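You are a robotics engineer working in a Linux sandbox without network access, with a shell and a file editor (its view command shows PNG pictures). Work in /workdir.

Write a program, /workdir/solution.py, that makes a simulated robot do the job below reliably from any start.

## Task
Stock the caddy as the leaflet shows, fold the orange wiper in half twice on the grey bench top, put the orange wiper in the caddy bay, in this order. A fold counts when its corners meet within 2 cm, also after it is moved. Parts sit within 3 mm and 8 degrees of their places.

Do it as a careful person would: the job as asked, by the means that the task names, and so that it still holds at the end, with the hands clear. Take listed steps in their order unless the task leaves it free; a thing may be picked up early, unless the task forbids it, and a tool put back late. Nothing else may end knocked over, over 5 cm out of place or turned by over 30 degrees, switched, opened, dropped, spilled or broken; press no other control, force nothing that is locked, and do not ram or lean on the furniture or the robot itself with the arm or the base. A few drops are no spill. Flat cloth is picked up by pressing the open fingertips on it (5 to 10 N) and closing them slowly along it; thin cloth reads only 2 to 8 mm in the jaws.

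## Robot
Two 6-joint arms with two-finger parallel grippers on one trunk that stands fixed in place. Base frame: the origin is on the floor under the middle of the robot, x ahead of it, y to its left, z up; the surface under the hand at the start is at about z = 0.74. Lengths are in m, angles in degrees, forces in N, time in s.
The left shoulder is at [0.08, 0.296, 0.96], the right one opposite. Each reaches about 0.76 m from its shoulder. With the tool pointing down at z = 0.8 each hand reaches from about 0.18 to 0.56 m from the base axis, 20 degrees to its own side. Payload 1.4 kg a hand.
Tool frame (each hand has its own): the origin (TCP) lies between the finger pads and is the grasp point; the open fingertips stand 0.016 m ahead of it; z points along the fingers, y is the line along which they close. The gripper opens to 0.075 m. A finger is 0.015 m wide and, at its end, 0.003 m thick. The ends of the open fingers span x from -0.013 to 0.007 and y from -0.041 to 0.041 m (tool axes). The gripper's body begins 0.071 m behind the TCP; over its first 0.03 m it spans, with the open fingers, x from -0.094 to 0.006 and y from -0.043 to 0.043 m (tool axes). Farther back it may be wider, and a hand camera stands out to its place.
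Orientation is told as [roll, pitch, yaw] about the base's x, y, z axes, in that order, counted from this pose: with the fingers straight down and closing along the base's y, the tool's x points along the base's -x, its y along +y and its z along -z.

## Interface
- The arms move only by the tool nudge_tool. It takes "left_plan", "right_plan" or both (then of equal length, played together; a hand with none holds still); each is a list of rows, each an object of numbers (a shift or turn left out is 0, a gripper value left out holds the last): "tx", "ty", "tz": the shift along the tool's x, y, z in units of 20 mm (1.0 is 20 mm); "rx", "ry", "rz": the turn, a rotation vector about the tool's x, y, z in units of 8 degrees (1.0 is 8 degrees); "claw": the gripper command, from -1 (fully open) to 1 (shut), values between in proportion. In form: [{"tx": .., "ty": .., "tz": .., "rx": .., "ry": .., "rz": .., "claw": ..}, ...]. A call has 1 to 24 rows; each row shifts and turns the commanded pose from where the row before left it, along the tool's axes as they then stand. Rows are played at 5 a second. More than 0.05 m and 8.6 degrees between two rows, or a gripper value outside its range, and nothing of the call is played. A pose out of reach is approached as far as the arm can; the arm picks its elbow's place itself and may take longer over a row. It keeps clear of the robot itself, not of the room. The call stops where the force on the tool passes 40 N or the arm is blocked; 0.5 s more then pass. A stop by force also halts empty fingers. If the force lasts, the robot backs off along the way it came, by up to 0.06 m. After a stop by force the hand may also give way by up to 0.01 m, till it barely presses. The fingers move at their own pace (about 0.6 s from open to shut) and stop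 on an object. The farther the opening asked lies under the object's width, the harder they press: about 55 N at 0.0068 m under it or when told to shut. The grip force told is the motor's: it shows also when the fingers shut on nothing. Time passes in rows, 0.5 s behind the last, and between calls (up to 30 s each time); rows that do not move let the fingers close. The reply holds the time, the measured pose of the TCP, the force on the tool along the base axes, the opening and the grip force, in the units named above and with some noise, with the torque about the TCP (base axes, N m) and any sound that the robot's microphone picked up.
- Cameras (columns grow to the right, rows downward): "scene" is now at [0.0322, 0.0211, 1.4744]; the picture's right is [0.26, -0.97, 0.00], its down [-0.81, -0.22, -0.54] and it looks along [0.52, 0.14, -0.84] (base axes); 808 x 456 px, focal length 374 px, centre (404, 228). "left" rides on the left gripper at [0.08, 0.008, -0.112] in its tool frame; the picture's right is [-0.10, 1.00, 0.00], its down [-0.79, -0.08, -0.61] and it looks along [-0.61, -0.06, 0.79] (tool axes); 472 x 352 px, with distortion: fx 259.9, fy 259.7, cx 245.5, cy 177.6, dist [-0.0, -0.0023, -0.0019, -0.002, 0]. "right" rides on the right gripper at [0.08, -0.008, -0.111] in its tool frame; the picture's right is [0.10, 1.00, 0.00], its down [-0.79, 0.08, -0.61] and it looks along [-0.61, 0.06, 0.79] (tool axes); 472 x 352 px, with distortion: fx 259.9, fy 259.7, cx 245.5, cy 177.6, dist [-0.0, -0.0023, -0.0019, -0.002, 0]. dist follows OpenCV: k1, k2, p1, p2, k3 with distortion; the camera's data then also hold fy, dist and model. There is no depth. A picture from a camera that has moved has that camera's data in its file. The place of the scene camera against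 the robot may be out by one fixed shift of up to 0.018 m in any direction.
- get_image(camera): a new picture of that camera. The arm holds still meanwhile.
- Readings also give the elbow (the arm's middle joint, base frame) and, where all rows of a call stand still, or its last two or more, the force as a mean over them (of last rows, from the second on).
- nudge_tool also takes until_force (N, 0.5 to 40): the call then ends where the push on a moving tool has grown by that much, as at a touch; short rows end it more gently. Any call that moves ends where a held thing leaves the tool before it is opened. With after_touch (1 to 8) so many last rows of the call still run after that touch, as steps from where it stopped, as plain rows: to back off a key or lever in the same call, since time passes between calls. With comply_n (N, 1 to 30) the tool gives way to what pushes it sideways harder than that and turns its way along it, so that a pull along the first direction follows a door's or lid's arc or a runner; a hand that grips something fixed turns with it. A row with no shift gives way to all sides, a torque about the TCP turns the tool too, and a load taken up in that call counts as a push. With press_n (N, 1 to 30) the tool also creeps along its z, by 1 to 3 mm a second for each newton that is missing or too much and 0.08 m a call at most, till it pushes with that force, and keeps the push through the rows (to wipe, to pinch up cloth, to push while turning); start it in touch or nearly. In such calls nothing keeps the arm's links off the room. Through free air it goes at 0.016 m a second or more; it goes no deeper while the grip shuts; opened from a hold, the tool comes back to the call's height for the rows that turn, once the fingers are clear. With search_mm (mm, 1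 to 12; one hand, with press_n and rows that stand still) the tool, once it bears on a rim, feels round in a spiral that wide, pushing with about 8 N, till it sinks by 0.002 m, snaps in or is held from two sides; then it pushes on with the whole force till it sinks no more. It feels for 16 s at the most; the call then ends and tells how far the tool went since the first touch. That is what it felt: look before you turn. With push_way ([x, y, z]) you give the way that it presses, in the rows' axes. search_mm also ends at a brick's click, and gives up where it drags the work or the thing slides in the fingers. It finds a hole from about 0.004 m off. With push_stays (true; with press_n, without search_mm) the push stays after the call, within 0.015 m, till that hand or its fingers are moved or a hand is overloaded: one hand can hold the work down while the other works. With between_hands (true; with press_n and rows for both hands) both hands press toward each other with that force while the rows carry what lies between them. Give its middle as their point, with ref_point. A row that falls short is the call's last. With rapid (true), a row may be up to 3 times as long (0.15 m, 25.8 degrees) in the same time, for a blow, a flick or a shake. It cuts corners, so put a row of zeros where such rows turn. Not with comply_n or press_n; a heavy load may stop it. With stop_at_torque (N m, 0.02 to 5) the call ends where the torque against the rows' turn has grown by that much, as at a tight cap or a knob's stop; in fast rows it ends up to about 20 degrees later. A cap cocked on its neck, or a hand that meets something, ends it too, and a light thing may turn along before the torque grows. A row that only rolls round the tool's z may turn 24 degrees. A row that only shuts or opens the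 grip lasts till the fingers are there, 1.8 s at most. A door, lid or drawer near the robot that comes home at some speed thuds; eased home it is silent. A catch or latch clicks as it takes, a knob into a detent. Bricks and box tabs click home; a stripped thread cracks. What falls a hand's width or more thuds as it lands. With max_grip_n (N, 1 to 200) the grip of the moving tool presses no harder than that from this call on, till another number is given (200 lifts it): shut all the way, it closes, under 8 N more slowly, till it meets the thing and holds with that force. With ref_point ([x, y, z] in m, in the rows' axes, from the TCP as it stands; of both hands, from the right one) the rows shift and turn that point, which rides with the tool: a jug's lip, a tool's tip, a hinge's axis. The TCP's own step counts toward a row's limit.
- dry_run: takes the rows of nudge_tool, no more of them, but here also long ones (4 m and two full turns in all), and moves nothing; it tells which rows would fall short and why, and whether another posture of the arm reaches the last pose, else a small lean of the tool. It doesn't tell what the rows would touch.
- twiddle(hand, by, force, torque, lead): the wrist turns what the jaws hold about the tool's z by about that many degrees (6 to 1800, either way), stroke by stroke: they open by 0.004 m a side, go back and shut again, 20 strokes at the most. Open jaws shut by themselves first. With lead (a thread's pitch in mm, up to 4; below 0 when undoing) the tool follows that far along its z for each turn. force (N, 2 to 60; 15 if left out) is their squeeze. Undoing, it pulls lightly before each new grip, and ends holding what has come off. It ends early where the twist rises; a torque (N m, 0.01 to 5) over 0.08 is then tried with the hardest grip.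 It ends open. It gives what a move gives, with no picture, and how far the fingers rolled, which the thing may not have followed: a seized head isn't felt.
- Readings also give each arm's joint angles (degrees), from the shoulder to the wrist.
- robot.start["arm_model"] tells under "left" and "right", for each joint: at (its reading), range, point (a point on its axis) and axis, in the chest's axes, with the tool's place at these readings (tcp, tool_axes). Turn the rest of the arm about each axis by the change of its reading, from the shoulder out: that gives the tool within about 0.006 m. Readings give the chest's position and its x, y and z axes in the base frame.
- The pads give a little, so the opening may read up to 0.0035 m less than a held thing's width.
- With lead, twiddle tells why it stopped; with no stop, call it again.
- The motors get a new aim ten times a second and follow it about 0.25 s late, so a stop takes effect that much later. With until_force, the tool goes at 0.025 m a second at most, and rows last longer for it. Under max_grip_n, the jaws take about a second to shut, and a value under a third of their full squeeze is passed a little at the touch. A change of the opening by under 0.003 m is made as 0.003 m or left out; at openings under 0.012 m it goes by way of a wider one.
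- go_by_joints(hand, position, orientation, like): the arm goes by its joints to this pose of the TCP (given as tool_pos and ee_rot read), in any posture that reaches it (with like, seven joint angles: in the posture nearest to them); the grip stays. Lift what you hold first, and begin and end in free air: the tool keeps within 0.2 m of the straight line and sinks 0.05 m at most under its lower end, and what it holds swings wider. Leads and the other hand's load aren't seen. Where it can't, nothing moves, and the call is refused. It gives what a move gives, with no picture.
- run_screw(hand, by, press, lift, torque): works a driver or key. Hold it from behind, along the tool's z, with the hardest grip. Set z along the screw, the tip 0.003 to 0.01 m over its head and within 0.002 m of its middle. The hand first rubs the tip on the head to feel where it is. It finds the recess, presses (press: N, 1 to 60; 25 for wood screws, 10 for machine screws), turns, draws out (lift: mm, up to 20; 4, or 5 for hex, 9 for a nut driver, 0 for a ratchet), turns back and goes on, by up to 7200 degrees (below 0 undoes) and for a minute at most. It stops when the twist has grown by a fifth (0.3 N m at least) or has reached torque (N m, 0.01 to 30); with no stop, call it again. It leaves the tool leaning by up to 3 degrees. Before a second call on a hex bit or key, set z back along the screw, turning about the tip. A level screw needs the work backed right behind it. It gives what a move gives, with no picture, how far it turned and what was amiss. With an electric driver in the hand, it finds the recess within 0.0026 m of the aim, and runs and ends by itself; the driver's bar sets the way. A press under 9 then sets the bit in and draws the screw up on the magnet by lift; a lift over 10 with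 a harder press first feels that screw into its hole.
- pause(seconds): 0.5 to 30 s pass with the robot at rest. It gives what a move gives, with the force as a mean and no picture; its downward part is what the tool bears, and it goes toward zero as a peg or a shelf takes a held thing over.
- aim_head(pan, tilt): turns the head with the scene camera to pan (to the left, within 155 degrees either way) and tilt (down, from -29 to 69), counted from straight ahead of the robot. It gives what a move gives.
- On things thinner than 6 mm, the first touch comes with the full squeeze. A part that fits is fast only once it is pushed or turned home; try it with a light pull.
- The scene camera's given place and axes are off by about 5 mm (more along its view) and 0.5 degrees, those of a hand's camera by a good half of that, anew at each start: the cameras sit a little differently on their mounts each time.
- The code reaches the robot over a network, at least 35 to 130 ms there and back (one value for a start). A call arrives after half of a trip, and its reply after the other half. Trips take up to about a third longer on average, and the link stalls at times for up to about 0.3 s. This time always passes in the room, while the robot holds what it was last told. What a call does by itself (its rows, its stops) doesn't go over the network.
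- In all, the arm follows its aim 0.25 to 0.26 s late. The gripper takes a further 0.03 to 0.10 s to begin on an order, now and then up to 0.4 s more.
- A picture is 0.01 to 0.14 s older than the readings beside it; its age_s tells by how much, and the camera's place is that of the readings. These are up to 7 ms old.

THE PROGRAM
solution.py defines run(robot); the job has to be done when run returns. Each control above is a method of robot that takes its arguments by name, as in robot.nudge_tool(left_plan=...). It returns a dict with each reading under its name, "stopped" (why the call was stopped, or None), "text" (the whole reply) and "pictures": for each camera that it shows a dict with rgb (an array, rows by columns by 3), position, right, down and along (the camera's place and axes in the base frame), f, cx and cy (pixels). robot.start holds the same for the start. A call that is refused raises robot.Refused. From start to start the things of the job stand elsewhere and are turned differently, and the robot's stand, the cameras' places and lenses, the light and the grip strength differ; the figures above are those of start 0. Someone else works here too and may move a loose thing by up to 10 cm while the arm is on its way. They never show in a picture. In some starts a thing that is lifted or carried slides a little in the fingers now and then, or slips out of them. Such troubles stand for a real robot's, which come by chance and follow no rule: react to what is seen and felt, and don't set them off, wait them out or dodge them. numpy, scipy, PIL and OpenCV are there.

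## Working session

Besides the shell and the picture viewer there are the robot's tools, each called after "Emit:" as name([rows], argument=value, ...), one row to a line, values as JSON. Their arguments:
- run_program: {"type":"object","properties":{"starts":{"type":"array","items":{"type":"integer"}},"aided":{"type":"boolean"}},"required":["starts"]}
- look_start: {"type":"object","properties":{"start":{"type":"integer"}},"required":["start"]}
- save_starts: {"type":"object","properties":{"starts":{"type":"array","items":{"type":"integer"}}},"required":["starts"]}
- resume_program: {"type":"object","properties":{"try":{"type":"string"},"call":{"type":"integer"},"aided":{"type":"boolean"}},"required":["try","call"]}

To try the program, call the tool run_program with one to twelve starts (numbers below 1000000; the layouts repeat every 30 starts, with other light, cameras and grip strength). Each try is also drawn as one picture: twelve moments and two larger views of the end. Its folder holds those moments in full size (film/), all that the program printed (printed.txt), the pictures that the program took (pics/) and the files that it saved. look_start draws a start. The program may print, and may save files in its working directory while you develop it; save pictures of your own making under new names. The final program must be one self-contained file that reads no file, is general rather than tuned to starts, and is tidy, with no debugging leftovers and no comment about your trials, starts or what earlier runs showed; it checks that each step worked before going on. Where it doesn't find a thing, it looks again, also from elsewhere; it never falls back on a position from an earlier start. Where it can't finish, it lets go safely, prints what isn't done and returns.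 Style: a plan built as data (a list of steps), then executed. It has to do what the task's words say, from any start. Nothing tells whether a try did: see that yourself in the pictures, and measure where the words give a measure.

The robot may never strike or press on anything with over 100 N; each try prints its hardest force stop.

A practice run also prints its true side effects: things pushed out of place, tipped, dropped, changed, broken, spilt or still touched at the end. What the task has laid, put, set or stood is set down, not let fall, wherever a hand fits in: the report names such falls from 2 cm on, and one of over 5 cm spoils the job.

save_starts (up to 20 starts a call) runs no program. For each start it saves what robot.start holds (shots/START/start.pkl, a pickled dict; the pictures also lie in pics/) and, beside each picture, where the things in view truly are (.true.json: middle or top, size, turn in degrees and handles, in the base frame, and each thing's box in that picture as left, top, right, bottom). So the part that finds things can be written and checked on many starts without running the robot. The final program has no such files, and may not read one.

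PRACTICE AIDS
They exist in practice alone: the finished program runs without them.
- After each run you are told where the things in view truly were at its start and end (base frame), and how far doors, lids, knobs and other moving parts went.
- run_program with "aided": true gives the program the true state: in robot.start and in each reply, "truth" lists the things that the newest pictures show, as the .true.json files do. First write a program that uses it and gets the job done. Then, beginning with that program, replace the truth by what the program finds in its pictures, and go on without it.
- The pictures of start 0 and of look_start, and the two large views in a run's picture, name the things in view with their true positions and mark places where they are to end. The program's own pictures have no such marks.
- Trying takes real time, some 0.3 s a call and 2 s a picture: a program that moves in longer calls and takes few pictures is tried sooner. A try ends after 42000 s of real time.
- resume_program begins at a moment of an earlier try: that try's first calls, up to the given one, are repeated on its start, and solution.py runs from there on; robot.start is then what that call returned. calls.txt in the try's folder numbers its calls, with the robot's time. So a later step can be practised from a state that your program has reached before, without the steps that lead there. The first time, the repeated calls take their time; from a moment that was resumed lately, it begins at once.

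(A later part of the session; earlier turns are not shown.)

```bash
cd /workdir/dev; cat src/62_handling.py src/64_spreading.py
```

```text
# ---------------------------------------------------------------- handling the wiper

PLEAT_OPENING = 0.040
SHUT = 0.0
MOST_ROLL = 0.3
# Openings of the jaws: empty, the least with a good hold, the most with one ply, the most with any cloth.
EMPTY, THINNEST, ONE_PLY, THICKEST = 0.0002, 0.0008, 0.0031, 0.018


@dataclass
class Pinch:
    """A grip on flat cloth: the place between the open fingertips and the way from the first to the second.

    Fingertips that stand on the cloth draw its top ply into a pleat; on the bench astride a corner they
    gather all plies. The hand moves by drift while its fingers close. facing, if given,
    tells which way round the hand has to stand. The second fingertip stands higher than the first by rise.
    """

    place: np.ndarray
    way: np.ndarray
    opening: float = PLEAT_OPENING
    drift: np.ndarray = field(default_factory=lambda: np.zeros(3))
    facing: np.ndarray = None
    cost: float = 0.0
    rise: float = 0.0
    weight: float = 7.0

    def at(self, opening):
        return self.place + self.drift * max(1 - opening / self.opening, 0)

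    def moved(self, motion):
        turn = motion[:3, :3]
        return replace(self, place=carry(motion, self.place), way=turn @ self.way, drift=turn @ self.drift,
                       facing=None if self.facing is None else turn @ self.facing)


@dataclass
class Hold:
    """A pinch and the hand's heading and lean for it."""

    pinch: Pinch
    heading: float
    lean: float
    cost: float = 0.0

    @property
    def axes(self):
        return tool_axes(self.heading, self.lean)

    def pose(self, opening=FULL_OPENING):
        span = np.clip(opening + 0.003, 0.016, self.pinch.opening)
        roll = np.cross(self.pinch.way, UP) * min(self.pinch.rise / span, MOST_ROLL)
        return at_tip(self.pinch.at(opening), Rotation.from_rotvec(roll).as_matrix() @ self.axes)

    def moved(self, motion):
        return replace(self, pinch=self.pinch.moved(motion), heading=self.heading + heading_of(motion[:3, 0]))


def tips(rig, hands=SIDE):
    return {hand: tip_of(rig.arms[hand].pose) for hand in hands}


def holds_for(room, hand, pinch):
    """The ways in which a hand can take a pinch, each with the arm's balls there."""
    holds = [Hold(replace(pinch, facing=level(heading)), heading, lean, pinch.cost + (lean / 25) ** 2)
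             for heading in wrapped(heading_of(pinch.way) + np.array([-90, 90])) for lean in range(-20, 56, 5)
             if pinch.facing is None or pinch.facing @ level(heading) > -1e-6]
    poses = np.array([[hold.pose(), hold.pose(0), shifted(hold.pose(), 0.04 * UP)] for hold in holds])
    points, axes = poses[..., :3, 3], poses[..., :3, :3]
    fits = room.arms[hand].reaches(points, axes, 0.012, 5).all(1)
    twists = wrapped(heading_of(axes[..., 1]) - 90 - heading_of(points - arm_root(hand)))
    balls = [arm_balls(hand, points[:, k], axes[:, k], pinch.opening * (k != 1)) for k in range(poses.shape[1])]
    costs = crowding(np.min([room.clearance(each) for each in balls], 0), 0.015) + ((twists / 70) ** 4).max(1)
    return [(replace(holds[k], cost=holds[k].cost + costs[k]), [(middles[k], radii) for middles, radii in balls])
            for k in np.flatnonzero(fits & (costs < 100))]


def best_holds(room, pinches, idle=None):
    """The cheapest holds, out of several pinches for each hand, that keep the arms apart; and their cost.

    idle holds the balls of an arm that stays where it is.
    """
    options = [[option for pinch in some for option in holds_for(room, hand, pinch)] for hand, some in pinches.items()]
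    choices = [(sum(hold.cost for hold, _ in each), *zip(*each)) for each in product(*options)]
    best, least = None, 200
    for cost, holds, balls in sorted(choices, key=lambda choice: choice[0]):
        if cost < least:
            cost += crowding(min(map(balls_apart, balls[0], repeat(idle) if idle else balls[1])) - 0.012, 0.025)
        if cost < least:
            best, least = dict(zip(pinches, holds)), cost
    return best, least


def choose_holds(room, pinches, idle=None):
    holds, cost = best_holds(room, pinches, idle)
    if holds is None:
        raise Trouble("the hands cannot take the wiper where it lies")
    dbg('chosen', round(cost, 1), [(round(h.heading), h.lean, h.pinch.place[:2]) for h in holds.values()])  #dbg
    return holds


def hover_over(rig, room, holds, height, opening=None):
    travel(rig, room, {hand: shifted(hold.pose(), height * UP) for hand, hold in holds.items()},
           jaws={hand: opening or hold.pinch.opening for hand, hold in holds.items()})


def touch_down(rig, poses, weights):
    """Bring fingertips straight down until they press with their weights; returns how far off they are."""
    rig.settle({hand: shifted(pose, 0.009 * UP) for hand, pose in poses.items()}, within=0.002, step=0.02)
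    rig.press({hand: [shifted(pose, z * UP) for z in (0.006, 0.003, 0.001, 0, 0)] for hand, pose in poses.items()},
              {hand: [-share * weights[hand] * UP for share in (0, 0, 0, 0.5, 1)] for hand in poses})
    misses = {hand: tips(rig)[hand] - tip_of(pose) for hand, pose in poses.items()}
    dbg('touch', {hand: (np.round(1e3 * misses[hand], 1), rig.arms[hand].force) for hand in poses})  #dbg
    return {hand: np.clip(miss, (-0.01, -0.01, -0.004), (0.01, 0.01, 0.03)) for hand, miss in misses.items()}


def lift_off(rig, weights, height=0.025, opening=None):
    """Take the weights off the fingertips before they rise, so that they do not skid."""
    rises, shares = (0, 0, 0.003, 0.01, height), (0.6, 0.2, 0, 0, 0)
    rig.press({hand: [shifted(rig.arms[hand].pose, rise * UP) for rise in rises] for hand in weights},
              {hand: [-share * weight * UP for share in shares] for hand, weight in weights.items()},
              None if opening is None else dict.fromkeys(weights, [opening] * len(rises)))


def pinch_up(rig, holds):
    """Press the fingertips on the cloth, close them along it and lift; returns the holds that caught it, as they came about."""
    weights = {hand: hold.pinch.weight for hand, hold in holds.items()}
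    misses = touch_down(rig, {hand: hold.pose() for hand, hold in holds.items()}, weights)
    for until, push in ((0.014, 3.3), (SHUT, 1.6)):
        for _ in range(3):
            count = int(max(max(rig.arms[hand].opening for hand in holds) - until, 0) / 0.0036) + 1
            openings = {hand: line(rig.arms[hand].opening, until, count) for hand in holds}
            ways = {hand: [shifted(hold.pose(each), misses[hand]) if hold.pinch.drift.any() else hold.pose() for each in openings[hand]]
                    for hand, hold in holds.items()}
            forces = {hand: [push * unit(hold.pinch.drift) - weights[hand] * UP] * count for hand, hold in holds.items()}
            if not rig.press(ways, forces, openings):
                break
    lift_off(rig, weights, opening=SHUT)
    [rig.look(hand) for hand in holds]; W('closed')  #dbg
    dbg('closed', [rig.arms[hand].opening for hand in holds])  #dbg
    return {hand: hold.moved(pose_of(at_height(misses[hand], 0))) for hand, hold in holds.items()
            if THINNEST <= rig.arms[hand].opening < THICKEST}


def close_on(rig, holds):
    caught = pinch_up(rig, holds)
    if len(caught) < len(holds):
        raise Trouble("the fingers did not catch the wiper")
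    return caught


def lead_wiper(rig, room, tracks, ends, shares=None, step=0.025, **options):
    """Lead fingertips along equally long lists of points while the hands turn toward end axes."""
    wishes = {}
    for hand, track in tracks.items():
        start = rig.arms[hand].pose
        end = at_tip(track[-1], ends[hand])
        shares = line(0, 1, len(track)) if shares is None else shares
        wishes[hand] = [at_tip(point, turning(hand, start, end, share)) for point, share in zip(track, shares)]
    follow(rig, room, wishes, step=step, **options)
    if any(rig.arms[hand].opening < EMPTY for hand in tracks):
        raise Trouble("the wiper slipped out of the fingers")


def line(start, end, count):
    return np.linspace(start, end, count + 1)[1:]


def carry_wiper(rig, room, tops, axes, **options):
    """Lift the held cloth and bring the fingertips to their tops, turning it on the way."""
    starts = tips(rig, tops)
    first, last = (np.mean(list(each.values()), 0) for each in (starts, tops))
    shares = line(0, 1, 10)
    late, early = np.clip(1.6 * shares - 0.6, 0, 1), np.minimum(2 * shares, 1)
    across, up = (late, early) if last[2] > first[2] + 0.05 else (shares, shares**3)
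    middles = first + (last - first) * np.c_[across, across, up]
    tracks = {}
    for hand in tops:
        out, goal = starts[hand] - first, tops[hand] - last
        turns = heading_of(out) + wrapped(heading_of(goal) - heading_of(out)) * across
        spans = line(np.linalg.norm(out[:2]), np.linalg.norm(goal[:2]), len(shares))
        tracks[hand] = middles + level(turns) * spans[:, None] + shares[:, None] * goal[2] * UP
    lead_wiper(rig, room, tracks, axes, across, step=0.03, rest=3, **options)


def span_of(rig):
    return np.linalg.norm(np.subtract(*tips(rig).values()))


def park(rig, room, hands=SIDE):
    away = [hand for hand in hands if gap(rig.arms[hand].pose, park_pose(hand))[0] > 0.05]
    if away:
        travel(rig, room, {hand: park_pose(hand) for hand in away})


def look_over(rig, room):
    """The wiper's outline with the hands out of the way; where it does not show, the head looks round."""
    park(rig, room)
    outline = None
    for pan in (0, -25, 25):
        if pan:
            rig.take(rig.robot.aim_head(pan=pan, tilt=HEAD_TILT))
        with suppress(Trouble):
            outline = Outline(rig.look("scene"))
            break
    if pan:
        rig.take(rig.robot.aim_head(pan=0, tilt=HEAD_TILT))
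    if outline is None:
        raise Trouble("the wiper is not found")
    dbg_survey(outline)  #dbg
    if not pan and (room.floor(outline.points) == BENCH_Z).all():
        follow_caddy(rig, room, outline.view)
    return outline


def let_go(rig, room, hands=SIDE):
    """Bring held cloth down well within the bench's edge, open the hands and take them out of the way."""
    holding = {hand: tip for hand, tip in tips(rig, hands).items() if rig.arms[hand].opening < THICKEST and tip[2] > WIPER_Z + 0.035}
    with suppress(Trouble):
        if holding:
            inward = max(room.front + 0.15 - min(tip[0] for tip in holding.values()), 0) * level(0)
            tracks = {hand: [tip + inward / 2, *line(tip + inward, at_height(tip + inward, WIPER_Z + 0.02), 4)] for hand, tip in holding.items()}
            lead_wiper(rig, room, tracks, {hand: rig.arms[hand].pose[:3, :3] for hand in holding})
    rig.shift(dict.fromkeys(hands, 0.003 * UP), jaws=dict.fromkeys(hands, PLEAT_OPENING), rest=2)
    park(rig, room, hands)
# ---------------------------------------------------------------- spreading the wiper out

SIDE_GAP = 0.04
TIP_DEPTH = 0.019
DIAGONAL = WIPER_SIDE * np.sqrt(2)
# Ways of fingertips that lay cloth out, from hanging free to lying: the distance to go and the height, in lengths of the cloth.
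LONG_WAY = [(1.22, 1.1), (1.02, 0.93), (0.79, 0.78), (0.53, 0.53), (0.27, 0.27)]


def working_corner(room):
    """Where the near left corner of the wiper is to lie: beside the caddy, in reach of both hands."""
    return np.array([max(room.front + 0.015, 0.275), min(room.caddy[1, 3] - CADDY_HALF[1] - SIDE_GAP, 0), WIPER_Z])


def pleats_near(room, outline, tip, inset=0.011):
    """For some directions the pleat nearest to a tip that has both fingertips on the cloth."""
    places = Chart(tip - 0.1, tip + 0.1, 0.002).points(WIPER_Z).reshape(-1, 3)
    places[:, 0] = np.maximum(places[:, 0], max(room.front + 0.012, 0.262))
    pinches = []
    for way in level(outline.inward_at(tip) + np.arange(-75, 90, 30)):
        draw = way * PLEAT_OPENING / 2
        inside = np.minimum(*(WIPER_CHART.read(outline.depth, places + side * draw) for side in (-1, 1)))
        costs = np.linalg.norm(places - tip, axis=1) + 5 * np.maximum(inset - inside, 0)
        pinches.append(Pinch(places[costs.argmin()], way, drift=draw, cost=costs.min() / 0.01))
    return pinches


def gathers_near(room, outline, tip):
    """For some directions the pinch that stands astride a tip and pushes its edges together."""
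    offsets = outline.points[np.linalg.norm(outline.points - tip, axis=1) < 0.03] - tip
    pinches = []
    for turn, facing in product((0, -15, 15, -30, 30), (1, -1)):
        ahead, across = level(outline.inward_at(tip) + turn + np.array([0, 90]))
        depth = TIP_DEPTH - 0.004 * facing
        sides = offsets[offsets @ ahead < depth + 0.002] @ across
        place = at_height(tip + (depth - 0.008) * ahead + across * (sides.min() + sides.max()) / 2, BENCH_Z)
        pinches.append(Pinch(place, across, max(np.ptp(sides), 0.02) + 0.016, 0.008 * ahead, facing * ahead,
                             (turn / 12) ** 2, weight=4.5))
    return pinches


def take_tips(rig, room, outline, wanted, pinches_near):
    """Pinch tips of the outline where a look from close by shows them; tells the heading of the cloth from each hand's own."""
    idle = next((arm.balls for hand, arm in rig.arms.items() if hand not in wanted), None)
    pinches = {hand: pinches_near(room, outline, tip) for hand, tip in wanted.items()}
    holds = choose_holds(room, pinches, idle)
    hover_over(rig, room, holds, 0.06)
    for hand, tip in wanted.items():
        closer = Outline(rig.look(hand), holds[hand].pinch.place)
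        near = np.linalg.norm(closer.points - tip, axis=1) < 0.035
        if not near.any():
            raise Trouble("the wiper is not where it was")
        nearest = np.flatnonzero(near)[(closer.points[near] @ level(outline.inward_at(tip))).argmin()]
        dbg('closer', hand, tip[:2], np.round(1e3 * (closer.points[nearest] - tip)[:2]), closer.sure[nearest])  #dbg
        if closer.sure[nearest] and pinches_near is gathers_near:
            pinches[hand] = gathers_near(room, closer, closer.points[nearest])
        elif closer.sure[nearest]:
            pinches[hand] = [pinch.moved(pose_of(closer.points[nearest] - tip)) for pinch in pinches[hand]]
        pinches[hand] = [replace(pinch, facing=level(holds[hand].heading)) for pinch in pinches[hand]
                         if pinch.facing is None or pinch.facing @ level(holds[hand].heading) > 0]
    holds = choose_holds(room, pinches, idle)
    hover_over(rig, room, holds, 0.03)
    close_on(rig, holds)
    return {hand: outline.inward_at(tip) - holds[hand].heading for hand, tip in wanted.items()}


def take_one_ply(rig, room, hand, heading, choices):
    """Pinch the tip that points toward a heading; again and in other ways while that takes no ply or several."""
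    for left, pinches_near in reversed(list(enumerate(reversed(choices)))):
        outline = Outline(rig.look("scene"))
        try:
            twists = take_tips(rig, room, outline, {hand: outline.farthest(heading)}, pinches_near)
            if rig.arms[hand].opening < ONE_PLY or not left:
                return twists
        except Trouble:
            if not left:
                raise
        let_go(rig, room, [hand])


def track_to(end, heading, length, way):
    return np.array([at_height(end - length * back * level(heading), WIPER_Z + length * up) for back, up in way] + [end])


def stretch(rig):
    """Draw the hands apart until the cloth between them is taut."""
    gain = 1
    while gain > 0.011 and span_of(rig) < DIAGONAL - 0.03:
        before = span_of(rig)
        rig.shift({"right": 0.022 * level(-90)}, step=0.012)
        gain = span_of(rig) - before
        dbg('stretch', round(before, 3), round(gain, 3), [arm.force[1] for arm in rig.arms.values()], [arm.opening for arm in rig.arms.values()])  #dbg


def lay_out(rig, room, twists, end, heading, length):
    """Lift held cloth of a length until it hangs free and draw it out toward a heading, with the hands turned to let it trail.

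    The left hand, or else the right one, comes down at the end; two hands keep the cloth taut between them.
    """
    track, both = track_to(end, heading, length, LONG_WAY), len(twists) == 2
    track[0, 2] = max(track[0, 2], WIPER_Z + 0.31)
    aside, axes = {"left": 0 * UP, "right": both * span_of(rig) * level(-90)}, {}
    for hand, twist in twists.items():
        radials = heading_of(track + aside[hand] - arm_root(hand))
        trail, most = heading + 180 + 45 * both * SIDE[hand] * np.cos(np.radians(heading)), 100 - np.ptp(radials) / 2
        axes[hand] = tool_axes(radials.mean() + np.clip(wrapped(trail - twist - radials.mean()), -most, most), 0)
    carry_wiper(rig, room, {hand: track[0] + aside[hand] for hand in twists}, axes)
    if both:
        stretch(rig)
        aside["right"] = (span_of(rig) - 0.004) * level(-90)
    rig.look('scene'); W('hanging')  #dbg
    lead_wiper(rig, room, {hand: track[1:] + aside[hand] for hand in twists}, axes)


def unfold(rig, room, heading):
    """Open the cloth corner by corner: what trails behind when it is drawn out is one of its own corners."""
    start, length = working_corner(room) + 0.015 * UP, DIAGONAL - TIP_DEPTH
    for count in range(5):
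        twists = take_one_ply(rig, room, "right", heading, (gathers_near, pleats_near))
        lay_out(rig, room, twists, start + [0.12, -0.07 - length, 0], -90, length - 0.02)
        offsets = Outline(rig.look("scene")).points - tips(rig)["right"]
        trailing = offsets[np.linalg.norm(offsets, axis=1).argmax()]
        heading = heading_of(trailing)
        dbg('# drawn', np.linalg.norm(trailing)); W('drawn')  #dbg
        if np.linalg.norm(trailing) > length - 0.055 - 0.015 * count:
            break
        let_go(rig, room)
    else:
        raise Trouble("the wiper does not fall open")
    twists |= take_one_ply(rig, room, "left", heading, (gathers_near, pleats_near))
    lay_out(rig, room, twists, start + [0.02, -0.03, 0], 180, DIAGONAL / 2)
    let_go(rig, room, ["right"])
    rig.look('scene'); dbg('# triangle'); W('triangle')  #dbg
    twists |= take_one_ply(rig, room, "right", 0, [partial(pleats_near, inset=inset) for inset in (0.02, 0.04, 0.011)])
    lay_out(rig, room, twists, working_corner(room) + [0.29, -0.02, 0.02], 0, 0.255)
    let_go(rig, room)
    room.trailed = 180


def tip_cost(room, corner):
    """How little a tip of the outline promises to be one of the cloth's own corners."""
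    return corner.blunt / 0.01 + abs(corner.angle - 90) / 20 + 0.03 / corner.lengths.min() + 5 * (corner.point[0] < room.front)


def fetch_back(rig, room, outline):
    """Take cloth that lies on the caddy, or where its tips cannot be had, to the free part of the bench."""
    places = outline.middle + np.r_[np.zeros((1, 3)), 0.04 * level(np.arange(0, 360, 60))] + 0.006 * UP
    pleats = [Pinch(place, level(heading), cost=1e3 * np.sum((place - outline.middle) ** 2))
              for place in places[WIPER_CHART.read(outline.depth, places) > 0.015] for heading in range(0, 180, 30)]
    holds = choose_holds(room, {"right": pleats}, rig.arms["left"].balls)
    hover_over(rig, room, holds, 0.05)
    close_on(rig, holds)
    lay_out(rig, room, {"right": 90 - holds["right"].heading}, working_corner(room) + [0.12, -0.3, 0.015], -90, 0.22)
    let_go(rig, room)


def spread_wiper(rig, room, outline):
    """One go at getting the cloth flat, by the means that its outline and the goes so far suggest."""
    park(rig, room)
    room.trailed = None
    clean, goes = near_hem(outline, 0.03), room.goes
    near = clean or Hem({hand: outline.farthest(180 - 50 * side) for hand, side in SIDE.items()})
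    is_open = outline.area > 0.62 * WIPER_SIDE**2 and near.length > 0.19 and (len(goes) < 5 or "unfold" in goes[-5:])
    holds = is_open and hem_holds(room, near, partial(edge_gathers, inset=0 if clean else 0.008))
    if outline.middle[1] > room.caddy[1, 3] - CADDY_HALF[1] or not holds and goes[-4:] == ["unfold"] * 4:
        goes.append("fetch")
        fetch_back(rig, room, outline)
    elif not goes and lies_halved(rig, room, outline, 0.045):
        goes.append("reopen")
        reopen(rig, room, outline)
    elif holds and clean and goes[-2:] != ["draw back"] * 2:
        goes.append("draw back")
        draw_back(rig, room, near, holds)
    elif holds:
        goes.append("turn over")
        turn_over(rig, room, near, holds)
    else:
        best = min(outline.corners, key=lambda corner: tip_cost(room, corner), default=None)
        goes.append("unfold")
        unfold(rig, room, heading_of(best.point - outline.middle) if goes[:-1] and best else -125)
```

```bash
cd /workdir/dev; cat src/66_folding.py
```

```text
# ---------------------------------------------------------------- folding the wiper

HALF_SIDE = WIPER_SIDE / 2
TAUT = 0.003
# For a number of plies: how deep their edge is gathered, how high the finger on them stands, and the weight on the fingers.
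GATHERS = {1: (0.032, 0.0014, 4.5), 2: (0.036, 0.0038, 4.5), 4: (0.06, 0.0065, 5.0)}
# The patch of bench, along the edge and inward from the fingertips, that shows once all plies are gathered.
BARED = {2: Chart((-0.02, -0.024), (-0.005, -0.015), 0.002), 4: Chart((0.005, -0.055), (0.02, -0.043), 0.002)}
# Stations of a held edge: how far it is inward of its place, and how high.
DRAWING = [(0.292, 0.303), (0.231, 0.256), (0.165, 0.216), (0.099, 0.161), (0.05, 0.099), (0.017, 0.047), (0, 0.008)]
TRAILING = [(0.215, 0.165), (0.19, 0.128), (0.15, 0.112), (0.11, 0.095), (0.07, 0.068), (0.03, 0.035), (0, 0.012)]
# Stretches of the ways over the second fold and into the bay, each with the hand's roll, turn and lean at its end.
FLIPPING = [([(0.26, 0.05), (0.23, 0.088), (0.173, 0.11), (0.121, 0.1)], (35, 30, 15)),
            ([(0.073, 0.067)], (50, 25, 10)),
            ([(0.046, 0.04), (0.029, 0.026), (0.021, 0.014)], (60, 0, 0))]
INTO_BAY = [([(0.14, 0.1), (0.12, 0.085), (0.095, 0.068), (0.07, 0.05), (0.044, 0.036)], (5, 0, 0)),
            ([(0.048, 0.026), (0.052, 0.016)], (30, 0, 0))]
# Stations of a corner that is shifted: the share of the shift that is still to go, and the height.
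SHIFTING = [(-0.5, 0.03), (0, 0.03), (0, 0.012)]
END_GAP, CREEP, STOW_GAP = 0.03, 0.003, 0.06
CORNER_OPENING = 0.036
# Inward of the near edge and of the side: what a corner's shift loses in landing, the shift that
# bares the corner below, and for a number of plies the top corner's place from the lowest one.
LANDING, BARING, INSETS = (0.002, 0.003), (0.014, 0.01), {2: (0.001, 0.004), 4: (0.005, 0.004)}
# For one look after another: the miss of a corner that is good enough, and the miss that is past mending.
MISSES = [(0.008, 0.08), (0.008, 0.04), (0.009, 0.03), (0.011, 0.025), (0.012, 0)]


@dataclass
class Hem:
    """An edge of the wiper with a corner for each hand. The cloth lies ahead of it, or behind it if it is mirrored."""

    corners: dict
    mirrored: bool = False

    @classmethod
    def near(cls, outline, heading=180):
        """The side of a four-sided outline that faces a heading."""
        return cls({hand: outline.frame[(outline.frame @ level(heading - 45 * side)).argmax()] for hand, side in SIDE.items()})

    @classmethod
    def running(cls, corner, heading, length, mirrored=False):
        return cls({"left": corner, "right": corner + length * level(heading)}, mirrored)

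    @property
    def middle(self):
        return np.mean(list(self.corners.values()), 0)

    @property
    def length(self):
        return np.linalg.norm(self.corners["right"] - self.corners["left"])

    @property
    def along(self):
        return unit(self.corners["right"] - self.corners["left"])

    @property
    def inward(self):
        return np.cross(UP, self.along) * (-1 if self.mirrored else 1)

    def ways(self, hand):
        """The directions of the cloth's two edges from a corner."""
        return np.array([self.inward, SIDE[hand] * self.along])


def smooth_hem(outline, far, depth, within):
    """The near or far hem, if it has its full length and the cloth lies smooth for a depth behind it."""
    for left, right in permutations(outline.corners, 2):
        hem = Hem({"left": left.point, "right": right.point}, far)
        offsets = (outline.points[outline.sure] - hem.middle) @ np.c_[hem.along, hem.inward]
        along, inward = offsets[offsets[:, 1] < depth].T
        flaws = [abs(hem.length - WIPER_SIDE), left.blunt, right.blunt, np.abs(np.minimum(HALF_SIDE - np.abs(along), inward)).max()]
        if hem.along[1] < -0.75 and max(flaws) < 0.1: dbg('hem', far, np.round(flaws, 3), round(outline.area / WIPER_SIDE**2, 2))  #dbg
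        if hem.along[1] < -0.75 and max(flaws) < within:
            return hem


def near_hem(outline, within=0.02):
    return smooth_hem(outline, False, 0.04, within)


def gather(edge, inward, facing, plies):
    """A pinch that takes all plies at a point of an edge: one fingertip pins them, the other sweeps along the bench."""
    depth, rise, weight = GATHERS[plies]
    place = edge + (depth - 0.008) / 2 * inward + (BENCH_Z - WIPER_Z + 0.0008 + 0.33 * rise) * UP
    return Pinch(place, inward, depth + 0.008, inward * (depth + 0.008) / 2, facing, rise=rise, weight=weight)


def edge_gathers(hem, hand, inset):
    inside = SIDE[hand] * hem.along
    return [gather(hem.corners[hand] + (gap + inset) * inside, hem.inward, facing * inside, 1) for facing, gap in ((1, 0.006), (-1, 0.021))]


def middle_pleats(line, hand):
    """Pleats that raise the end of a line across the cloth."""
    inside = SIDE[hand] * line.along
    return [Pinch(line.corners[hand] + gap * inside, level(heading_of(line.inward) + turn), facing=facing * inside, cost=(turn / 10) ** 2)
            for facing, gap in ((1, 0.01), (-1, 0.024)) for turn in (0, -15, 15, -30, 30) if facing == SIDE[hand]]


def hem_holds(room, hem, pinches_at):
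    """Holds for both hands at the ends of an edge, or None."""
    if hem is None or min(corner[0] for corner in hem.corners.values()) < room.front + 0.008:
        return None
    holds, cost = best_holds(room, {hand: pinches_at(hem, hand) for hand in SIDE})
    dbg('chosen', cost, holds and [(round(h.heading), h.lean) for h in holds.values()])  #dbg
    return holds if cost < 40 else None


def ends_on(outline, line):
    """A line across the cloth, with its ends on the outline."""
    along, across = ((outline.points - line.middle) @ np.c_[line.along, line.inward]).T
    ends = {hand: along[(np.abs(across) < 0.015) & (side * along < 0)] for hand, side in SIDE.items()}
    return Hem({hand: line.middle + line.along * np.median(np.r_[each, 0]) for hand, each in ends.items()})


def middle_line(room, outline):
    """The line across the middle of the open cloth, measured from the hem that trailed, and the holds for its ends; or None."""
    hem = room.trailed is not None and smooth_hem(outline, room.trailed == 0, HALF_SIDE + 0.02, 0.023)
    if hem:
        middle = ends_on(outline, Hem({hand: corner + HALF_SIDE * hem.inward - 0.014 * level(0) for hand, corner in hem.corners.items()}))
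        holds = hem_holds(room, middle, middle_pleats)
        return holds and (middle, holds)


def lies_flat(rig, room, outline):
    """Whether the cloth lies open and square, where the hands can take it."""
    return bool(outline.area > 0.83 * WIPER_SIDE**2 and middle_line(room, outline))


def lies_halved(rig, room, outline, within=0.022):
    return bool(outline.misfit(HALF_SIDE + 0.005, WIPER_SIDE) < within and Hem.near(outline).length > 1.5 * HALF_SIDE)


def lies_stacked(rig, room, outline):
    return outline.misfit(HALF_SIDE, HALF_SIDE) < 0.04


def lies_in_bay(rig, room, outline):
    offsets = carry(np.linalg.inv(room.caddy), outline.points) - BAY_MIDDLE
    return np.abs(offsets[:, :2]).max() < BAY_HALF + 0.008 and lies_stacked(rig, room, outline)


def corner_offsets(outline, hem, corner, depth, within=0.025):
    """How far inward of a hem's expected corner its edge and, for a depth, its side show; None for what is hidden."""
    offsets = (outline.points[outline.sure] - hem.corners[corner]) @ hem.ways(corner).T
    found = [None, None]
    for axis, last in enumerate((0.075, depth)):
        run = offsets[:, 1 - axis] - (found[0] or 0)
        near = (np.abs(offsets[:, axis]) < within) & (run > 0.006) & (run < last)
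        if near.sum() > 10:
            found[axis] = np.median(offsets[near, axis])
    dbg('edge off', corner, found)  #dbg
    return found


def sight_edge(rig, edge, within=0.025, depth=0.045):
    """The edge with its corners where the hands' cameras show them."""
    corners = {}
    for hand, corner in edge.corners.items():
        across, along = corner_offsets(Outline(rig.look(hand), corner), edge, hand, depth, within)
        corners[hand] = corner + (across or 0) * edge.inward + (along or 0) * SIDE[hand] * edge.along
    return replace(edge, corners=corners)


def take_hem(rig, room, hem, holds, sighted=True):
    """Take an edge, sighted again from close by; tells the holds and where each lies from its corner, along the edge and inward."""
    if holds is None:
        raise Trouble("the hands cannot take the wiper where it lies")
    hover_over(rig, room, holds, 0.04)
    seen = sight_edge(rig, hem) if sighted else hem
    holds = {hand: hold.moved(pose_of(seen.corners[hand] - hem.corners[hand])) for hand, hold in holds.items()}
    caught = pinch_up(rig, holds)
    again = {hand: hold.moved(pose_of(0.009 * SIDE[hand] * hem.along)) for hand, hold in holds.items() if hand not in caught}
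    if again:
        hover_over(rig, room, again, 0.025)
        caught |= close_on(rig, again)
    holds = {hand: caught[hand] for hand in SIDE}
    offsets = {hand: (hold.pinch.at(0) - seen.corners[hand]) @ np.c_[seen.along, seen.inward] for hand, hold in holds.items()}
    return holds, {hand: offset - [SIDE[hand] * TAUT, 0] for hand, offset in offsets.items()}


def hinged(along):
    """The stiffness of hands that turn most easily about an edge."""
    return np.r_[6 - 5.5 * along[:2] ** 2, 3]


def tracks_over(place, offsets, stations):
    """Ways for both hands through stations: distances inward of their places on an edge, and heights."""
    return {hand: place.corners[hand] + offset @ [place.along, place.inward] + np.asarray(stations) @ [place.inward, UP] for hand, offset in offsets.items()}


def axes_of(holds):
    return {hand: hold.axes for hand, hold in holds.items()}


def hang_and_lay(rig, room, hem, axes, offsets, place, stations):
    """Lift a held edge to the first station over a place and go through the others; tells the hands' axes for that place."""
    turn = turn_about_z(wrapped(heading_of(place.along) - heading_of(hem.along)))
    axes, tracks = {hand: turn[:3, :3] @ each for hand, each in axes.items()}, tracks_over(place, offsets, stations)
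    carry_wiper(rig, room, {hand: track[0] for hand, track in tracks.items()}, axes, stiffness=hinged(unit(hem.along + place.along)))
    rig.look('scene'); W('hanging'); ST('hang')  #dbg
    lead_wiper(rig, room, {hand: track[1:] for hand, track in tracks.items()}, axes, stiffness=hinged(place.along))
    return axes


def open_along(rig, way, weight, opening=0.04, hands=SIDE):
    """Open the hands while they move along a way by half of their opening, and lift them."""
    [rig.look(hand) for hand in hands]; ST('down')  #dbg
    openings = line(0.003, opening, 8)
    rig.press({hand: [shifted(rig.arms[hand].pose, each / 2 * way) for each in openings] for hand in hands},
              dict.fromkeys(hands, [weight * (0.7 * way - UP)] * len(openings)), dict.fromkeys(hands, openings))
    lift_off(rig, dict.fromkeys(hands, weight), 0.045)


def draw_back(rig, room, near, holds):
    """Hang the open cloth from its near hem and lay it out toward the robot."""
    place = Hem.running(working_corner(room) + [0.006, 0.015, 0], -92, WIPER_SIDE)
    holds, offsets = take_hem(rig, room, near, holds)
    axes = hang_and_lay(rig, room, near, axes_of(holds), offsets, place, DRAWING)
    ends = tracks_over(place, offsets, [0, BENCH_Z - WIPER_Z])
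    touch_down(rig, {hand: at_tip(end, axes[hand]) for hand, end in ends.items()}, dict.fromkeys(SIDE, 3.0))
    open_along(rig, -place.inward, 3.0)
    room.trailed = 0


def turn_over(rig, room, near, holds, sighted=True):
    """Hang the open cloth from its near hem and lay it out away from the robot, so that the other hem comes near."""
    place = Hem.running(working_corner(room) + [0.31, -0.005, 0.012], -90, min(near.length + 0.025, WIPER_SIDE), mirrored=True)
    holds, offsets = take_hem(rig, room, near, holds, sighted)
    hang_and_lay(rig, room, near, axes_of(holds), offsets, place, DRAWING)
    let_go(rig, room)
    room.trailed = 180


def fold_first(rig, room, outline):
    """Lift the cloth by its middle line until the halves hang, and lay them down with their corners toward the robot."""
    if not lies_flat(rig, room, outline):
        raise Trouble("the wiper does not lie flat")
    middle, holds = middle_line(room, outline)
    dbg_flat()  #dbg
    place = Hem.running(working_corner(room) + [0.15, -0.015, 0], -90, WIPER_SIDE, mirrored=True)
    holds, offsets = take_hem(rig, room, middle, holds, sighted=False)
    hang_and_lay(rig, room, middle, axes_of(holds), offsets, place, TRAILING)
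    open_along(rig, -place.inward, 0.0)
    room.lowest, room.goes = {}, []


def corner_pleats(hem, corners):
    """Pleats along a hem that take the top ply alone, near its corners."""
    ways = {hand: SIDE[hand] * hem.along for hand in corners}
    return {hand: [Pinch(corner + 0.009 * hem.inward + (0.0105 + CORNER_OPENING / 2) * ways[hand], ways[hand], CORNER_OPENING,
                         ways[hand] * CORNER_OPENING / 2, hem.inward, weight=6.0)] for hand, corner in corners.items()}


def move_corners(rig, room, holds, shifts):
    """Pinch up corners of the top ply, shift them, and smooth the pleats out again."""
    hover_over(rig, room, holds, 0.025)
    holds = {hand: hold.moved(pose_of(shifts[hand])) for hand, hold in pinch_up(rig, holds).items()}
    if holds:
        tracks = {hand: hold.pinch.at(0) + np.array(SHIFTING) @ [shifts[hand], UP] for hand, hold in holds.items()}
        lead_wiper(rig, room, tracks, axes_of(holds), step=0.012)
        weights, openings = dict.fromkeys(holds, 6.0), line(0.003, CORNER_OPENING + 0.004, 10)
        misses = touch_down(rig, {hand: hold.pose(0) for hand, hold in holds.items()}, weights)
        rig.press({hand: [shifted(hold.pose(0), misses[hand] - each / 2 * hold.pinch.way) for each in openings] for hand, hold in holds.items()},
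                  {hand: [-3 * hold.pinch.way - weights[hand] * UP] * len(openings) for hand, hold in holds.items()},
                  dict.fromkeys(holds, openings))
        lift_off(rig, weights, 0.035)


def in_turns(rig, room, pinches):
    """Holds for the pinches: for both hands at once if there is room, else for one while the other is out of the way."""
    holds = len(pinches) == 2 and best_holds(room, pinches)[0]
    if holds:
        yield holds
        return
    for hand, some in pinches.items():
        park(rig, room, [other(hand)])
        yield choose_holds(room, {hand: some}, rig.arms[other(hand)].balls)


def sight_plies(rig, room, outline, hands, plies):
    """For the folded cloth's near corners: the top ply's corner and the outline's tip, from close by."""
    hem, found = Hem.near(Outline(outline.view, z=room.floor(outline.middle) + 0.001 * plies)), {}
    for holds in in_turns(rig, room, corner_pleats(hem, {hand: hem.corners[hand] for hand in hands})):
        hover_over(rig, room, holds, 0.045, FULL_OPENING)
        found |= {hand: ply_corners(rig.look(hand), hem.corners[hand], hem.ways(hand)) for hand in holds}
    return found


def corner_to_move(room, hand, top, tip, ways, plies):
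    """The top corner, or a middle one that sticks out beside it, and by how much it misses its place over the lowest."""
    apart = np.linalg.norm(tip - top)
    beyond = ways @ (room.lowest[hand] - tip) if plies > 2 and hand in room.lowest else None
    if apart > 0.006 and (beyond is None or beyond.max() < -0.003):
        room.lowest[hand] = tip
    if hand not in room.lowest:
        return top, BARING @ ways
    corner = tip if apart > 0.011 and beyond is not None and beyond.max() > 0.008 else top
    return corner, at_height(room.lowest[hand] + INSETS[plies] @ ways - corner, 0)


def match_corners(rig, room, outline, hands, plies):
    """Bring the folded cloth's near corners onto the lowest ones, which show below them or did so before."""
    hem = Hem.near(outline)
    for enough, too_much in MISSES:
        corners, misses = {}, {}
        seen = sight_plies(rig, room, outline, hands, plies)
        for hand, (top, tip) in seen.items():
            corners[hand], misses[hand] = corner_to_move(room, hand, top, tip, hem.ways(hand), plies)
        worst = max(map(np.linalg.norm, misses.values()))
        dbg_plies(hem, seen, corners, misses, worst, room)  #dbg
        if worst < enough:
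            return
        if worst > too_much:
            raise Spoilt("the wiper's corners do not meet")
        for holds in in_turns(rig, room, corner_pleats(hem, corners)):
            move_corners(rig, room, holds, {hand: misses[hand] + LANDING @ hem.ways(hand) for hand in holds})


def reopen(rig, room, outline):
    """Open the cloth that lies folded in half by the corners of its top ply."""
    hem = Hem({hand: top for hand, (top, _) in sight_plies(rig, room, outline, SIDE, 2).items()})
    turn_over(rig, room, hem, choose_holds(room, corner_pleats(hem, hem.corners)), sighted=False)


def side_edge(outline, hand):
    """The folded cloth's edge on a hand's side, from its near corner to its far one."""
    edge = Hem.near(outline, 90 * SIDE[hand])
    return Hem({"left": edge.corners[other(hand)], "right": edge.corners[hand]}, mirrored=hand == "left")


def sight_corner(rig, hand, edge, depth=0.045):
    """The edge moved to where a hand's camera shows its near corner."""
    across, along = corner_offsets(Outline(rig.look(hand), edge.corners["left"], edge.middle[2]), edge, "left", depth)
    shift = (across or 0) * edge.inward + (along or 0) * edge.along
    return replace(edge, corners={each: point + shift for each, point in edge.corners.items()})


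def rolled(axes, roll, turn=0, lean=0):
    """Axes of a hand that has rolled about the edge that it holds, its back toward the left, and then turned and leaned."""
    rolling = Rotation.from_rotvec(roll * level(heading_of(axes[:, 1]) + 90), degrees=True)
    return (Rotation.from_euler("zy", [turn, -lean], degrees=True) * rolling).as_matrix() @ axes


def slip_off(rig, hand, opening):
    """Open a hand with its lower finger at rest, and draw it back, out from under the edge that it held."""
    rig.look(hand); ST('down')  #dbg
    _, across, ahead = rig.arms[hand].pose[:3, :3].T
    rig.shift({hand: opening / 2 * across * np.sign(across[2])}, jaws={hand: opening}, rest=2)
    rig.shift({hand: -0.06 * ahead}, step=0.012)


def stays_behind(view, edge, plies):
    """Whether a ply still lies on the bench beside the fingers that have gathered an edge."""
    places = at_height(tip_of(view.tool), edge.middle[2]) + BARED[plies].points(0)[..., :2] @ [edge.along, edge.inward]
    dbg_behind(view, places)  #dbg
    return view.sample(view.project(places), wiper_cover(view)).mean() > 0.4


def take_edge(rig, room, hand, edge, inset, plies):
    """Gather all plies of an edge at an inset from its near corner; tells the hand's axes and the inset as it came about."""
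    pinch = gather(edge.corners["left"] + inset * edge.along, edge.inward, edge.along, plies)
    holds = choose_holds(room, {hand: [pinch]}, rig.arms[other(hand)].balls)
    hover_over(rig, room, holds, 0.04)
    seen = sight_corner(rig, hand, edge)
    ST('taking')  #dbg
    hold = close_on(rig, {hand: holds[hand].moved(pose_of(seen.middle - edge.middle))})[hand]
    tip = hold.pinch.at(0)
    if stays_behind(rig.look(hand), seen, plies):
        back = {hand: tip - 0.01 * seen.inward + np.outer([0.025, 0.012], UP)}
        lead_wiper(rig, room, back, {hand: rolled(hold.axes, 30 * SIDE[hand])}, stiffness=hinged(seen.along))
        slip_off(rig, hand, 0.035)
        raise Trouble("the fingers did not catch all plies")
    return hold.axes, (tip - seen.corners["left"]) @ seen.along


def fold_second(rig, room, outline):
    """Take the doubled cloth's right end and bring it over onto the left one."""
    goal = side_edge(outline, "left")
    park(rig, room, ["left"])
    axes, inset = take_edge(rig, room, "right", side_edge(outline, "right"), END_GAP, 2)
    for stations, angles in FLIPPING:
        track = goal.corners["left"] + (inset + CREEP) * goal.along + np.array(stations) @ [goal.inward, UP]
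        lead_wiper(rig, room, {"right": track}, {"right": rolled(axes, *angles)}, stiffness=hinged(goal.along), step=0.02, rest=2)
        if stations is not FLIPPING[-1][0]:
            goal = sight_corner(rig, "right", goal, 0.03)
    rig.settle({"right": at_tip(track[-1], rig.arms["right"].pose[:3, :3])}, within=0.003, tries=1)
    dbg('aims', goal.corners["left"], track[-1], tips(rig))  #dbg
    slip_off(rig, "right", 0.016)


def stow_wiper(rig, room, outline):
    """Hang the folded cloth from its open edge and lay it out in the bay from right to left."""
    edge = side_edge(Outline(outline.view, z=room.floor(outline.middle) + 0.002), "left")
    axes, inset = take_edge(rig, room, "left", edge, STOW_GAP, 4)
    ST('closed')  #dbg
    corner = at_height(carry(room.caddy, BAY_MIDDLE + [-HALF_SIDE / 2, HALF_SIDE / 2, 0]), BAY_Z)
    place = Hem.running(corner, heading_of(room.caddy[:3, 0]), HALF_SIDE, mirrored=True)
    axes, end = rolled(axes, 0, heading_of(place.along) - heading_of(edge.along)), corner + inset * place.along
    carry_wiper(rig, room, {"left": end + 0.14 * place.inward + 0.15 * UP}, {"left": axes}, stiffness=hinged(place.along))
    for stations, angles in INTO_BAY:
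        track = end + np.array(stations) @ [place.inward, UP]
        lead_wiper(rig, room, {"left": track}, {"left": rolled(axes, *angles)}, stiffness=hinged(place.along), step=0.02)
        rig.look('left'); ST('stage')  #dbg
    slip_off(rig, "left", 0.035)
    room.lowest = {}
```

```bash
cd /workdir/dev; cat src/35_parts.py; cat parts.py plan.py B.sh PP.sh RR.sh D.sh E.sh
```

```text
# ---------------------------------------------------------------- finding parts


def brightness(rgb):
    return np.log(np.asarray(rgb, np.float32) + 20).mean(-1, keepdims=True)


class PaintMaps:
    """For each paint, how much each pixel of a view looks like it: 1 at best, 0 like the bench."""

    def __init__(self, view):
        self.view, self.maps = view, {}
        rgb = view.smooth * np.float32(128 / bench_colour(view))
        shrink = 4 if view.tool is None else 12
        light = brightness(rgb)
        plain = (np.linalg.norm(tint(rgb), axis=-1) < 0.15) & (np.abs(light[..., 0] - np.log(148)) < 0.55)
        small = cv2.resize(np.where(plain, light[..., 0], np.float32(np.log(148))), None, fx=1 / shrink,
                           fy=1 / shrink, interpolation=cv2.INTER_AREA)
        around = cv2.resize(ndimage.median_filter(small, 9), rgb.shape[1::-1])
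        self.features = np.concatenate([tint(rgb), light - around[..., None]], -1)

    def __getitem__(self, paint):
        if paint not in self.maps:
            hue = tint(PAINTS[paint])
            scale = np.float32([1, 1, 1, 0.3 if np.linalg.norm(hue) > 0.12 else 0.8])
            want = np.r_[hue, brightness(PAINTS[paint]) - np.log(148)].astype(np.float32) * scale
            seen = self.features * scale
            share = seen @ want / (want @ want)
            stray = ((seen**2).sum(-1) - share**2 * (want @ want)) / (want @ want + 0.1)
            short = np.maximum(1 - share, 0) if paint in ("white", "black") else 1 - share
            self.maps[paint] = np.clip(1 - short**2 - 8 * stray, -0.3, 1).astype(np.float32)
        return self.maps[paint]


paints_of = lru_cache(1)(PaintMaps)


def across_view(feet, axes, eye, height):
    """At parts' axes: the directions toward the eye and to the side, and how steeply it looks down."""
    sight = unit(eye - feet - axes * height)
    steep = (sight * axes).sum(-1, keepdims=True)
    toward = unit(sight - steep * axes)
    return toward, np.cross(axes, toward), steep[..., 0]


def match_part(maps, kind, feet, axis, hidden):
    """How well the kind's paints fit a view with its foot at each of these places: about 1 at best."""
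    view = maps.view
    toward, side, steep = across_view(feet, axis, view.eye, kind.length / 2)

    def values(paint, spots):
        height, radius, angle = np.array(spots).T[..., None]
        points = feet[:, None] + axis * height + radius * (np.cos(angle) * toward[:, None] + np.sin(angle) * side[:, None])
        seen = ~hidden(points)
        return view.sample(view.project(points), maps[paint]) * seen, seen

    total, area = np.zeros((2, len(feet)))
    for (low, inner, _), (high, outer, paint) in zip(kind.shape, kind.shape[1:]):
        count = 1 + int((high - low) / 9)
        spots = [((low + s * (high - low)) / 1000, (inner + s * (outer - inner)) / 1000, angle)
                 for s in (np.arange(count) + 0.5) / count if not kind.label[0] < low + s * (high - low) < kind.label[1]
                 for angle in ((-0.6, 0, 0.6) if outer else (0, 1.6, 3.1, 4.7))]
        if paint and spots:
            facing = (inner + outer) * (high - low) * np.sqrt(1 - steep**2) + np.pi / 2 * (inner**2 - outer**2) * steep
            facing = np.maximum(facing, 0) * (1 if paint == kind.paint else 2)
            fits, seen = values(paint, spots)
            total += facing * fits.mean(1)
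            area += facing * (0.25 + 0.75 * seen.mean(1))
    blur = 2.5 * np.linalg.norm(view.eye - feet.mean(0)) / view.focal[0]
    beside = [(share * kind.heights[2], kind.radius + 0.002 + blur, angle)
              for share in (0.3, 0.6, 0.9) for angle in (-np.pi / 2, np.pi / 2)]
    return total / np.maximum(area, 1e-6) - 0.8 * np.maximum(values(kind.paint, beside)[0], 0).mean(1)


def best_match(maps, part, shifts, axes, hidden, pivot=0.0):
    """The best fitting of a part's places after shifts, with other axes about a height; and its score."""
    pivots = part.foot + pivot * part.axis + shifts
    scores = np.array([match_part(maps, part.kind, pivots - pivot * axis, axis, hidden) for axis in axes])
    turn, shift = np.unravel_index(scores.argmax(), scores.shape)
    return replace(part, foot=pivots[shift] - pivot * axes[turn], axis=axes[turn]), scores.max()


def part_outline(part, view):
    """Points on a part's outline in a view, and the outward normals in the picture."""
    kind = part.kind
    toward, side, _ = across_view(part.foot, part.axis, view.eye, kind.length / 2)
    heights = np.concatenate([np.arange(low + 0.001, high - 0.0005, 0.002) for low, high, change in
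                              zip(kind.heights, kind.heights[1:], np.diff(kind.radii)) if abs(change) < 0.002])
    heights, signs = np.tile(heights, 2)[:, None], np.repeat([-1, 1], len(heights))[:, None]
    radii = kind.radius_at(heights)
    outward = unit(signs * side + toward * radii / np.linalg.norm(np.cross(view.eye - part.foot, part.axis)))
    points = part.foot + heights * part.axis + radii * outward
    pixels, normals = image_normals(view, points, part.axis)
    normals *= np.sign(((view.project(points + 1e-3 * outward) - pixels) * normals).sum(1, keepdims=True))
    up = unit(view.project(part.middle) - view.project(part.foot))
    turns = np.radians(np.linspace(-60, 60, 13))[:, None]
    for rims, sign in ((slice(0, 2), -1), (slice(-3, -1), 1)):
        rim = rings_of(part, 72)[rims].reshape(-1, 3)
        ways = sign * (np.cos(turns) * up + np.sin(turns) * [up[1], -up[0]])
        points, normals = np.r_[points, rim[(view.project(rim) @ ways.T).argmax(0)]], np.r_[normals, ways]
    return points, normals


def rings_of(part, count):
    """Points round each of the part's rims."""
    around = level(np.arange(count) * 360 / count)
    return carry(part.frame(), part.kind.heights[:, None, None] * UP + part.kind.radii[:, None, None] * around)


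def edge_marks(view, pixels, normals, reach):
    """The sharpest change of colour along each normal, and whether there is one."""
    steps = np.arange(-reach, reach + 0.1, 0.5)
    inner, outer = (view.sample(pixels[:, None] + (steps + aside)[:, None] * normals[:, None], view.smooth)
                    for aside in (-0.8, 0.8))
    change = inner - outer
    change -= 0.5 * change.mean(-1, keepdims=True)
    offsets, strength, found = peaks(np.linalg.norm(change, axis=-1), steps)
    return pixels + offsets[:, None] * normals, found & (strength > 4)


def fit_part(view, part, hidden, prior):
    """Fit a part's outline to a view; returns the part and the share of its free outline that was seen.

    prior(part) gives the misses, in standard deviations, of what else is known.
    """
    for reach in (4, 3, 2, 1.5):
        frame, (points, normals) = part.frame(), part_outline(part, view)
        seen, found = edge_marks(view, view.project(points), normals, reach)
        free = ~hidden(points)
        points, seen, normals = (each[found & free] for each in (carry(np.linalg.inv(frame), points), seen, normals))

        def placed(five):
            pose = frame @ small_motion(np.r_[five[:3] / 1000, np.radians(five[3:]), 0])
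            return replace(part, foot=pose[:3, 3], axis=pose[:3, 2]), ((view.project(carry(pose, points)) - seen) * normals).sum(1)

        def misses(five):
            moved, edges = placed(five)
            return np.r_[np.sign(edges) * reach / 3 * np.sqrt(np.log1p((edges * 3 / reach) ** 2)), prior(moved)]

        part, edges = placed(least_squares(misses, np.zeros(5), max_nfev=10).x)
    return part, (np.abs(edges) < 1.0).sum() / max(free.sum(), 40)


def cover(view, parts=(), grow=2, arms=True):
    """A test for points that lie outside a view, or in it where the robot or these parts show."""
    mask = np.zeros(view.rgb.shape[:2], np.uint8)
    solids = [np.r_[low, high] for rings in (rings_of(part, 18) for part in parts) for low, high in zip(rings, rings[1:])]
    if view.tool is not None:
        solids += [carry(view.tool, [(x, side * (view.opening / 2 + out), z) for z, far_x, thick in FINGER_SHAPE
                                     for x in (0.007, far_x) for out in (0, thick)]) for side in (-1, 1)]
        solids.append(carry(view.tool, list(product((-0.094, 0.008), (-0.06, 0.06), (-0.062, -0.1)))))
    else:
        solids.append(np.array(list(product(*zip(np.maximum(TRUNK[0], (0, -1, 0)), np.add(TRUNK[1], 0.005))))))
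    for middles, radii in view.arms_in_view if arms else ():
        solids += list(middles[:, None] + (1.3 * radii[:, None, None] + 0.005) * level(np.arange(0, 360, 30)) @ view.pose[:3, :3].T)
    for solid in solids:
        if ((solid - view.eye) @ view.pose[:3, 2] > 0.01).all():
            cv2.fillConvexPoly(mask, cv2.convexHull(np.round(view.project(solid)).astype(np.int32)), 1)
    mask = cv2.dilate(mask, np.ones((2 * grow + 1,) * 2, np.uint8))

    def hidden(points):
        pixels = view.project(points)
        return (view.sample(pixels, mask) > 0) | ~view.inside(pixels)

    return hidden


_plan=make_plan
def make_plan(): return _plan()[:-7]
_D.until=650
real_run=run
def layout_of(robot):
    return _CAL.get(start_sig(robot),{}).get('start')
def run(robot):
    n=layout_of(robot); parts,_D.until=ARGS
    with suppress(TimeUp):
        if n is None: _D.until+=100; return real_run(robot)
        rig,caddy=dev_setup(robot); plan=make_plan()
        if n in parts: room=replace(find_room(rig.look('scene'),rig.arms),caddy=caddy)
        else: room=dev_room(caddy,rig.arms); plan=plan[-7:]
        while True:
            dbg('DONE',execute(plan,rig,room)); plan=plan[-7:]
#!/bin/bash
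# B.sh template 'args' [start] [lib]
cd /workdir/dev; (cat ${4:-loop.py}; sed "s/ARGS/$2/" $1) > cur.py; python3 build.py cur.py ${3:-25}
#!/bin/bash
cd /workdir/runs; for R in $(ls -d $1_*); do echo "$R: ok $(grep -c 'RESULT.*True' $R/log.txt) sinks $(grep -c '\] in ' $R/log.txt) grips $(grep -c '\] grip ' $R/log.txt) $(tail -1 $R/log.txt | grep -o ' t[0-9]*' | head -1) $(grep -E 'TROUBLE|CRASH|MOVED' $R/log.txt | sed -E 's/^\[[0-9]+s (c[0-9]+) t[0-9.]+\] (TROUBLE [^ ]*)?/\1/' | cut -c1-70 | head -8 | tr '\n' ';') $(tail -1 $R/printed.txt | cut -c1-80)"; done
#!/bin/bash
# RR.sh N : outcome digest of the last N runs
cd /workdir/runs; for R in $(ls -d $1_*); do echo -n "$R: "; python3 - $R <<'PY'
import re,sys
out=[];err=''
for l in open(sys.argv[1]+'/log.txt'):
    m=re.match(r'\[\d+s c(\d+) t([\d.]+)\] (.*)',l)
    if not m: continue
    c,t,x=m.groups()
    e=re.match(r'# (\w+) fold1 err \[([\d. e-]+)\] all ([\d.]+)',x)
    if e: err={'fold1':'/'.join(str(round(1e3*float(v))) for v in e[2].split()),'fold2':str(round(1e3*float(e[3]))),'align':'/'.join(str(round(1e3*float(v))) for v in e[2].split()),**dict.fromkeys(('stow','tidy','bay'),str(round(1e3*float(e[3]))))}.get(e[1],'')
    if x.startswith('TROUBLE'): out.append('!'+' '.join(x.split()[2:])[-22:].replace(' ','_'))
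    if x.startswith('RESULT'):
        _,n,ok=x.split()[:3]; out.append(n+(f'({err})' if err else '')+('+' if ok=='True' else '-')+(f'c{c}' if ok=='True' else ''))
print(' '.join(out),'t',t)
PY
done
#!/bin/bash
# digest of the newest run(s)
cd /workdir/runs; for d in $(ls -d [0-9]*_* | sort -n | tail -${1:-1}); do echo "== $d $(ls $d/v*.pkl | wc -l) views"; grep -E "ST |APART|BEHIND|RESULT|TROUBLE|CRASH|\] closed \[|Error|Trouble|PLIES" $d/log.txt | sed -E 's/^\[[0-9]+s (c[0-9]+) t[0-9.]+\]/\1/' | cut -c1-150; done
#!/bin/bash
# E.sh n : ST lines of the last n runs
cd /workdir/runs; for R in $(ls -d [0-9]*_start* | sort -n | tail -${1:-1}); do echo "== $R"; grep -E "\] (ST|TROUBLE|Trace|APART)|Error|Trouble" $R/log.txt | sed -E 's/^\[[0-9]+s (c[0-9]+) t[0-9.]+\] (ST )?/\1 /' | cut -c1-150; done
```

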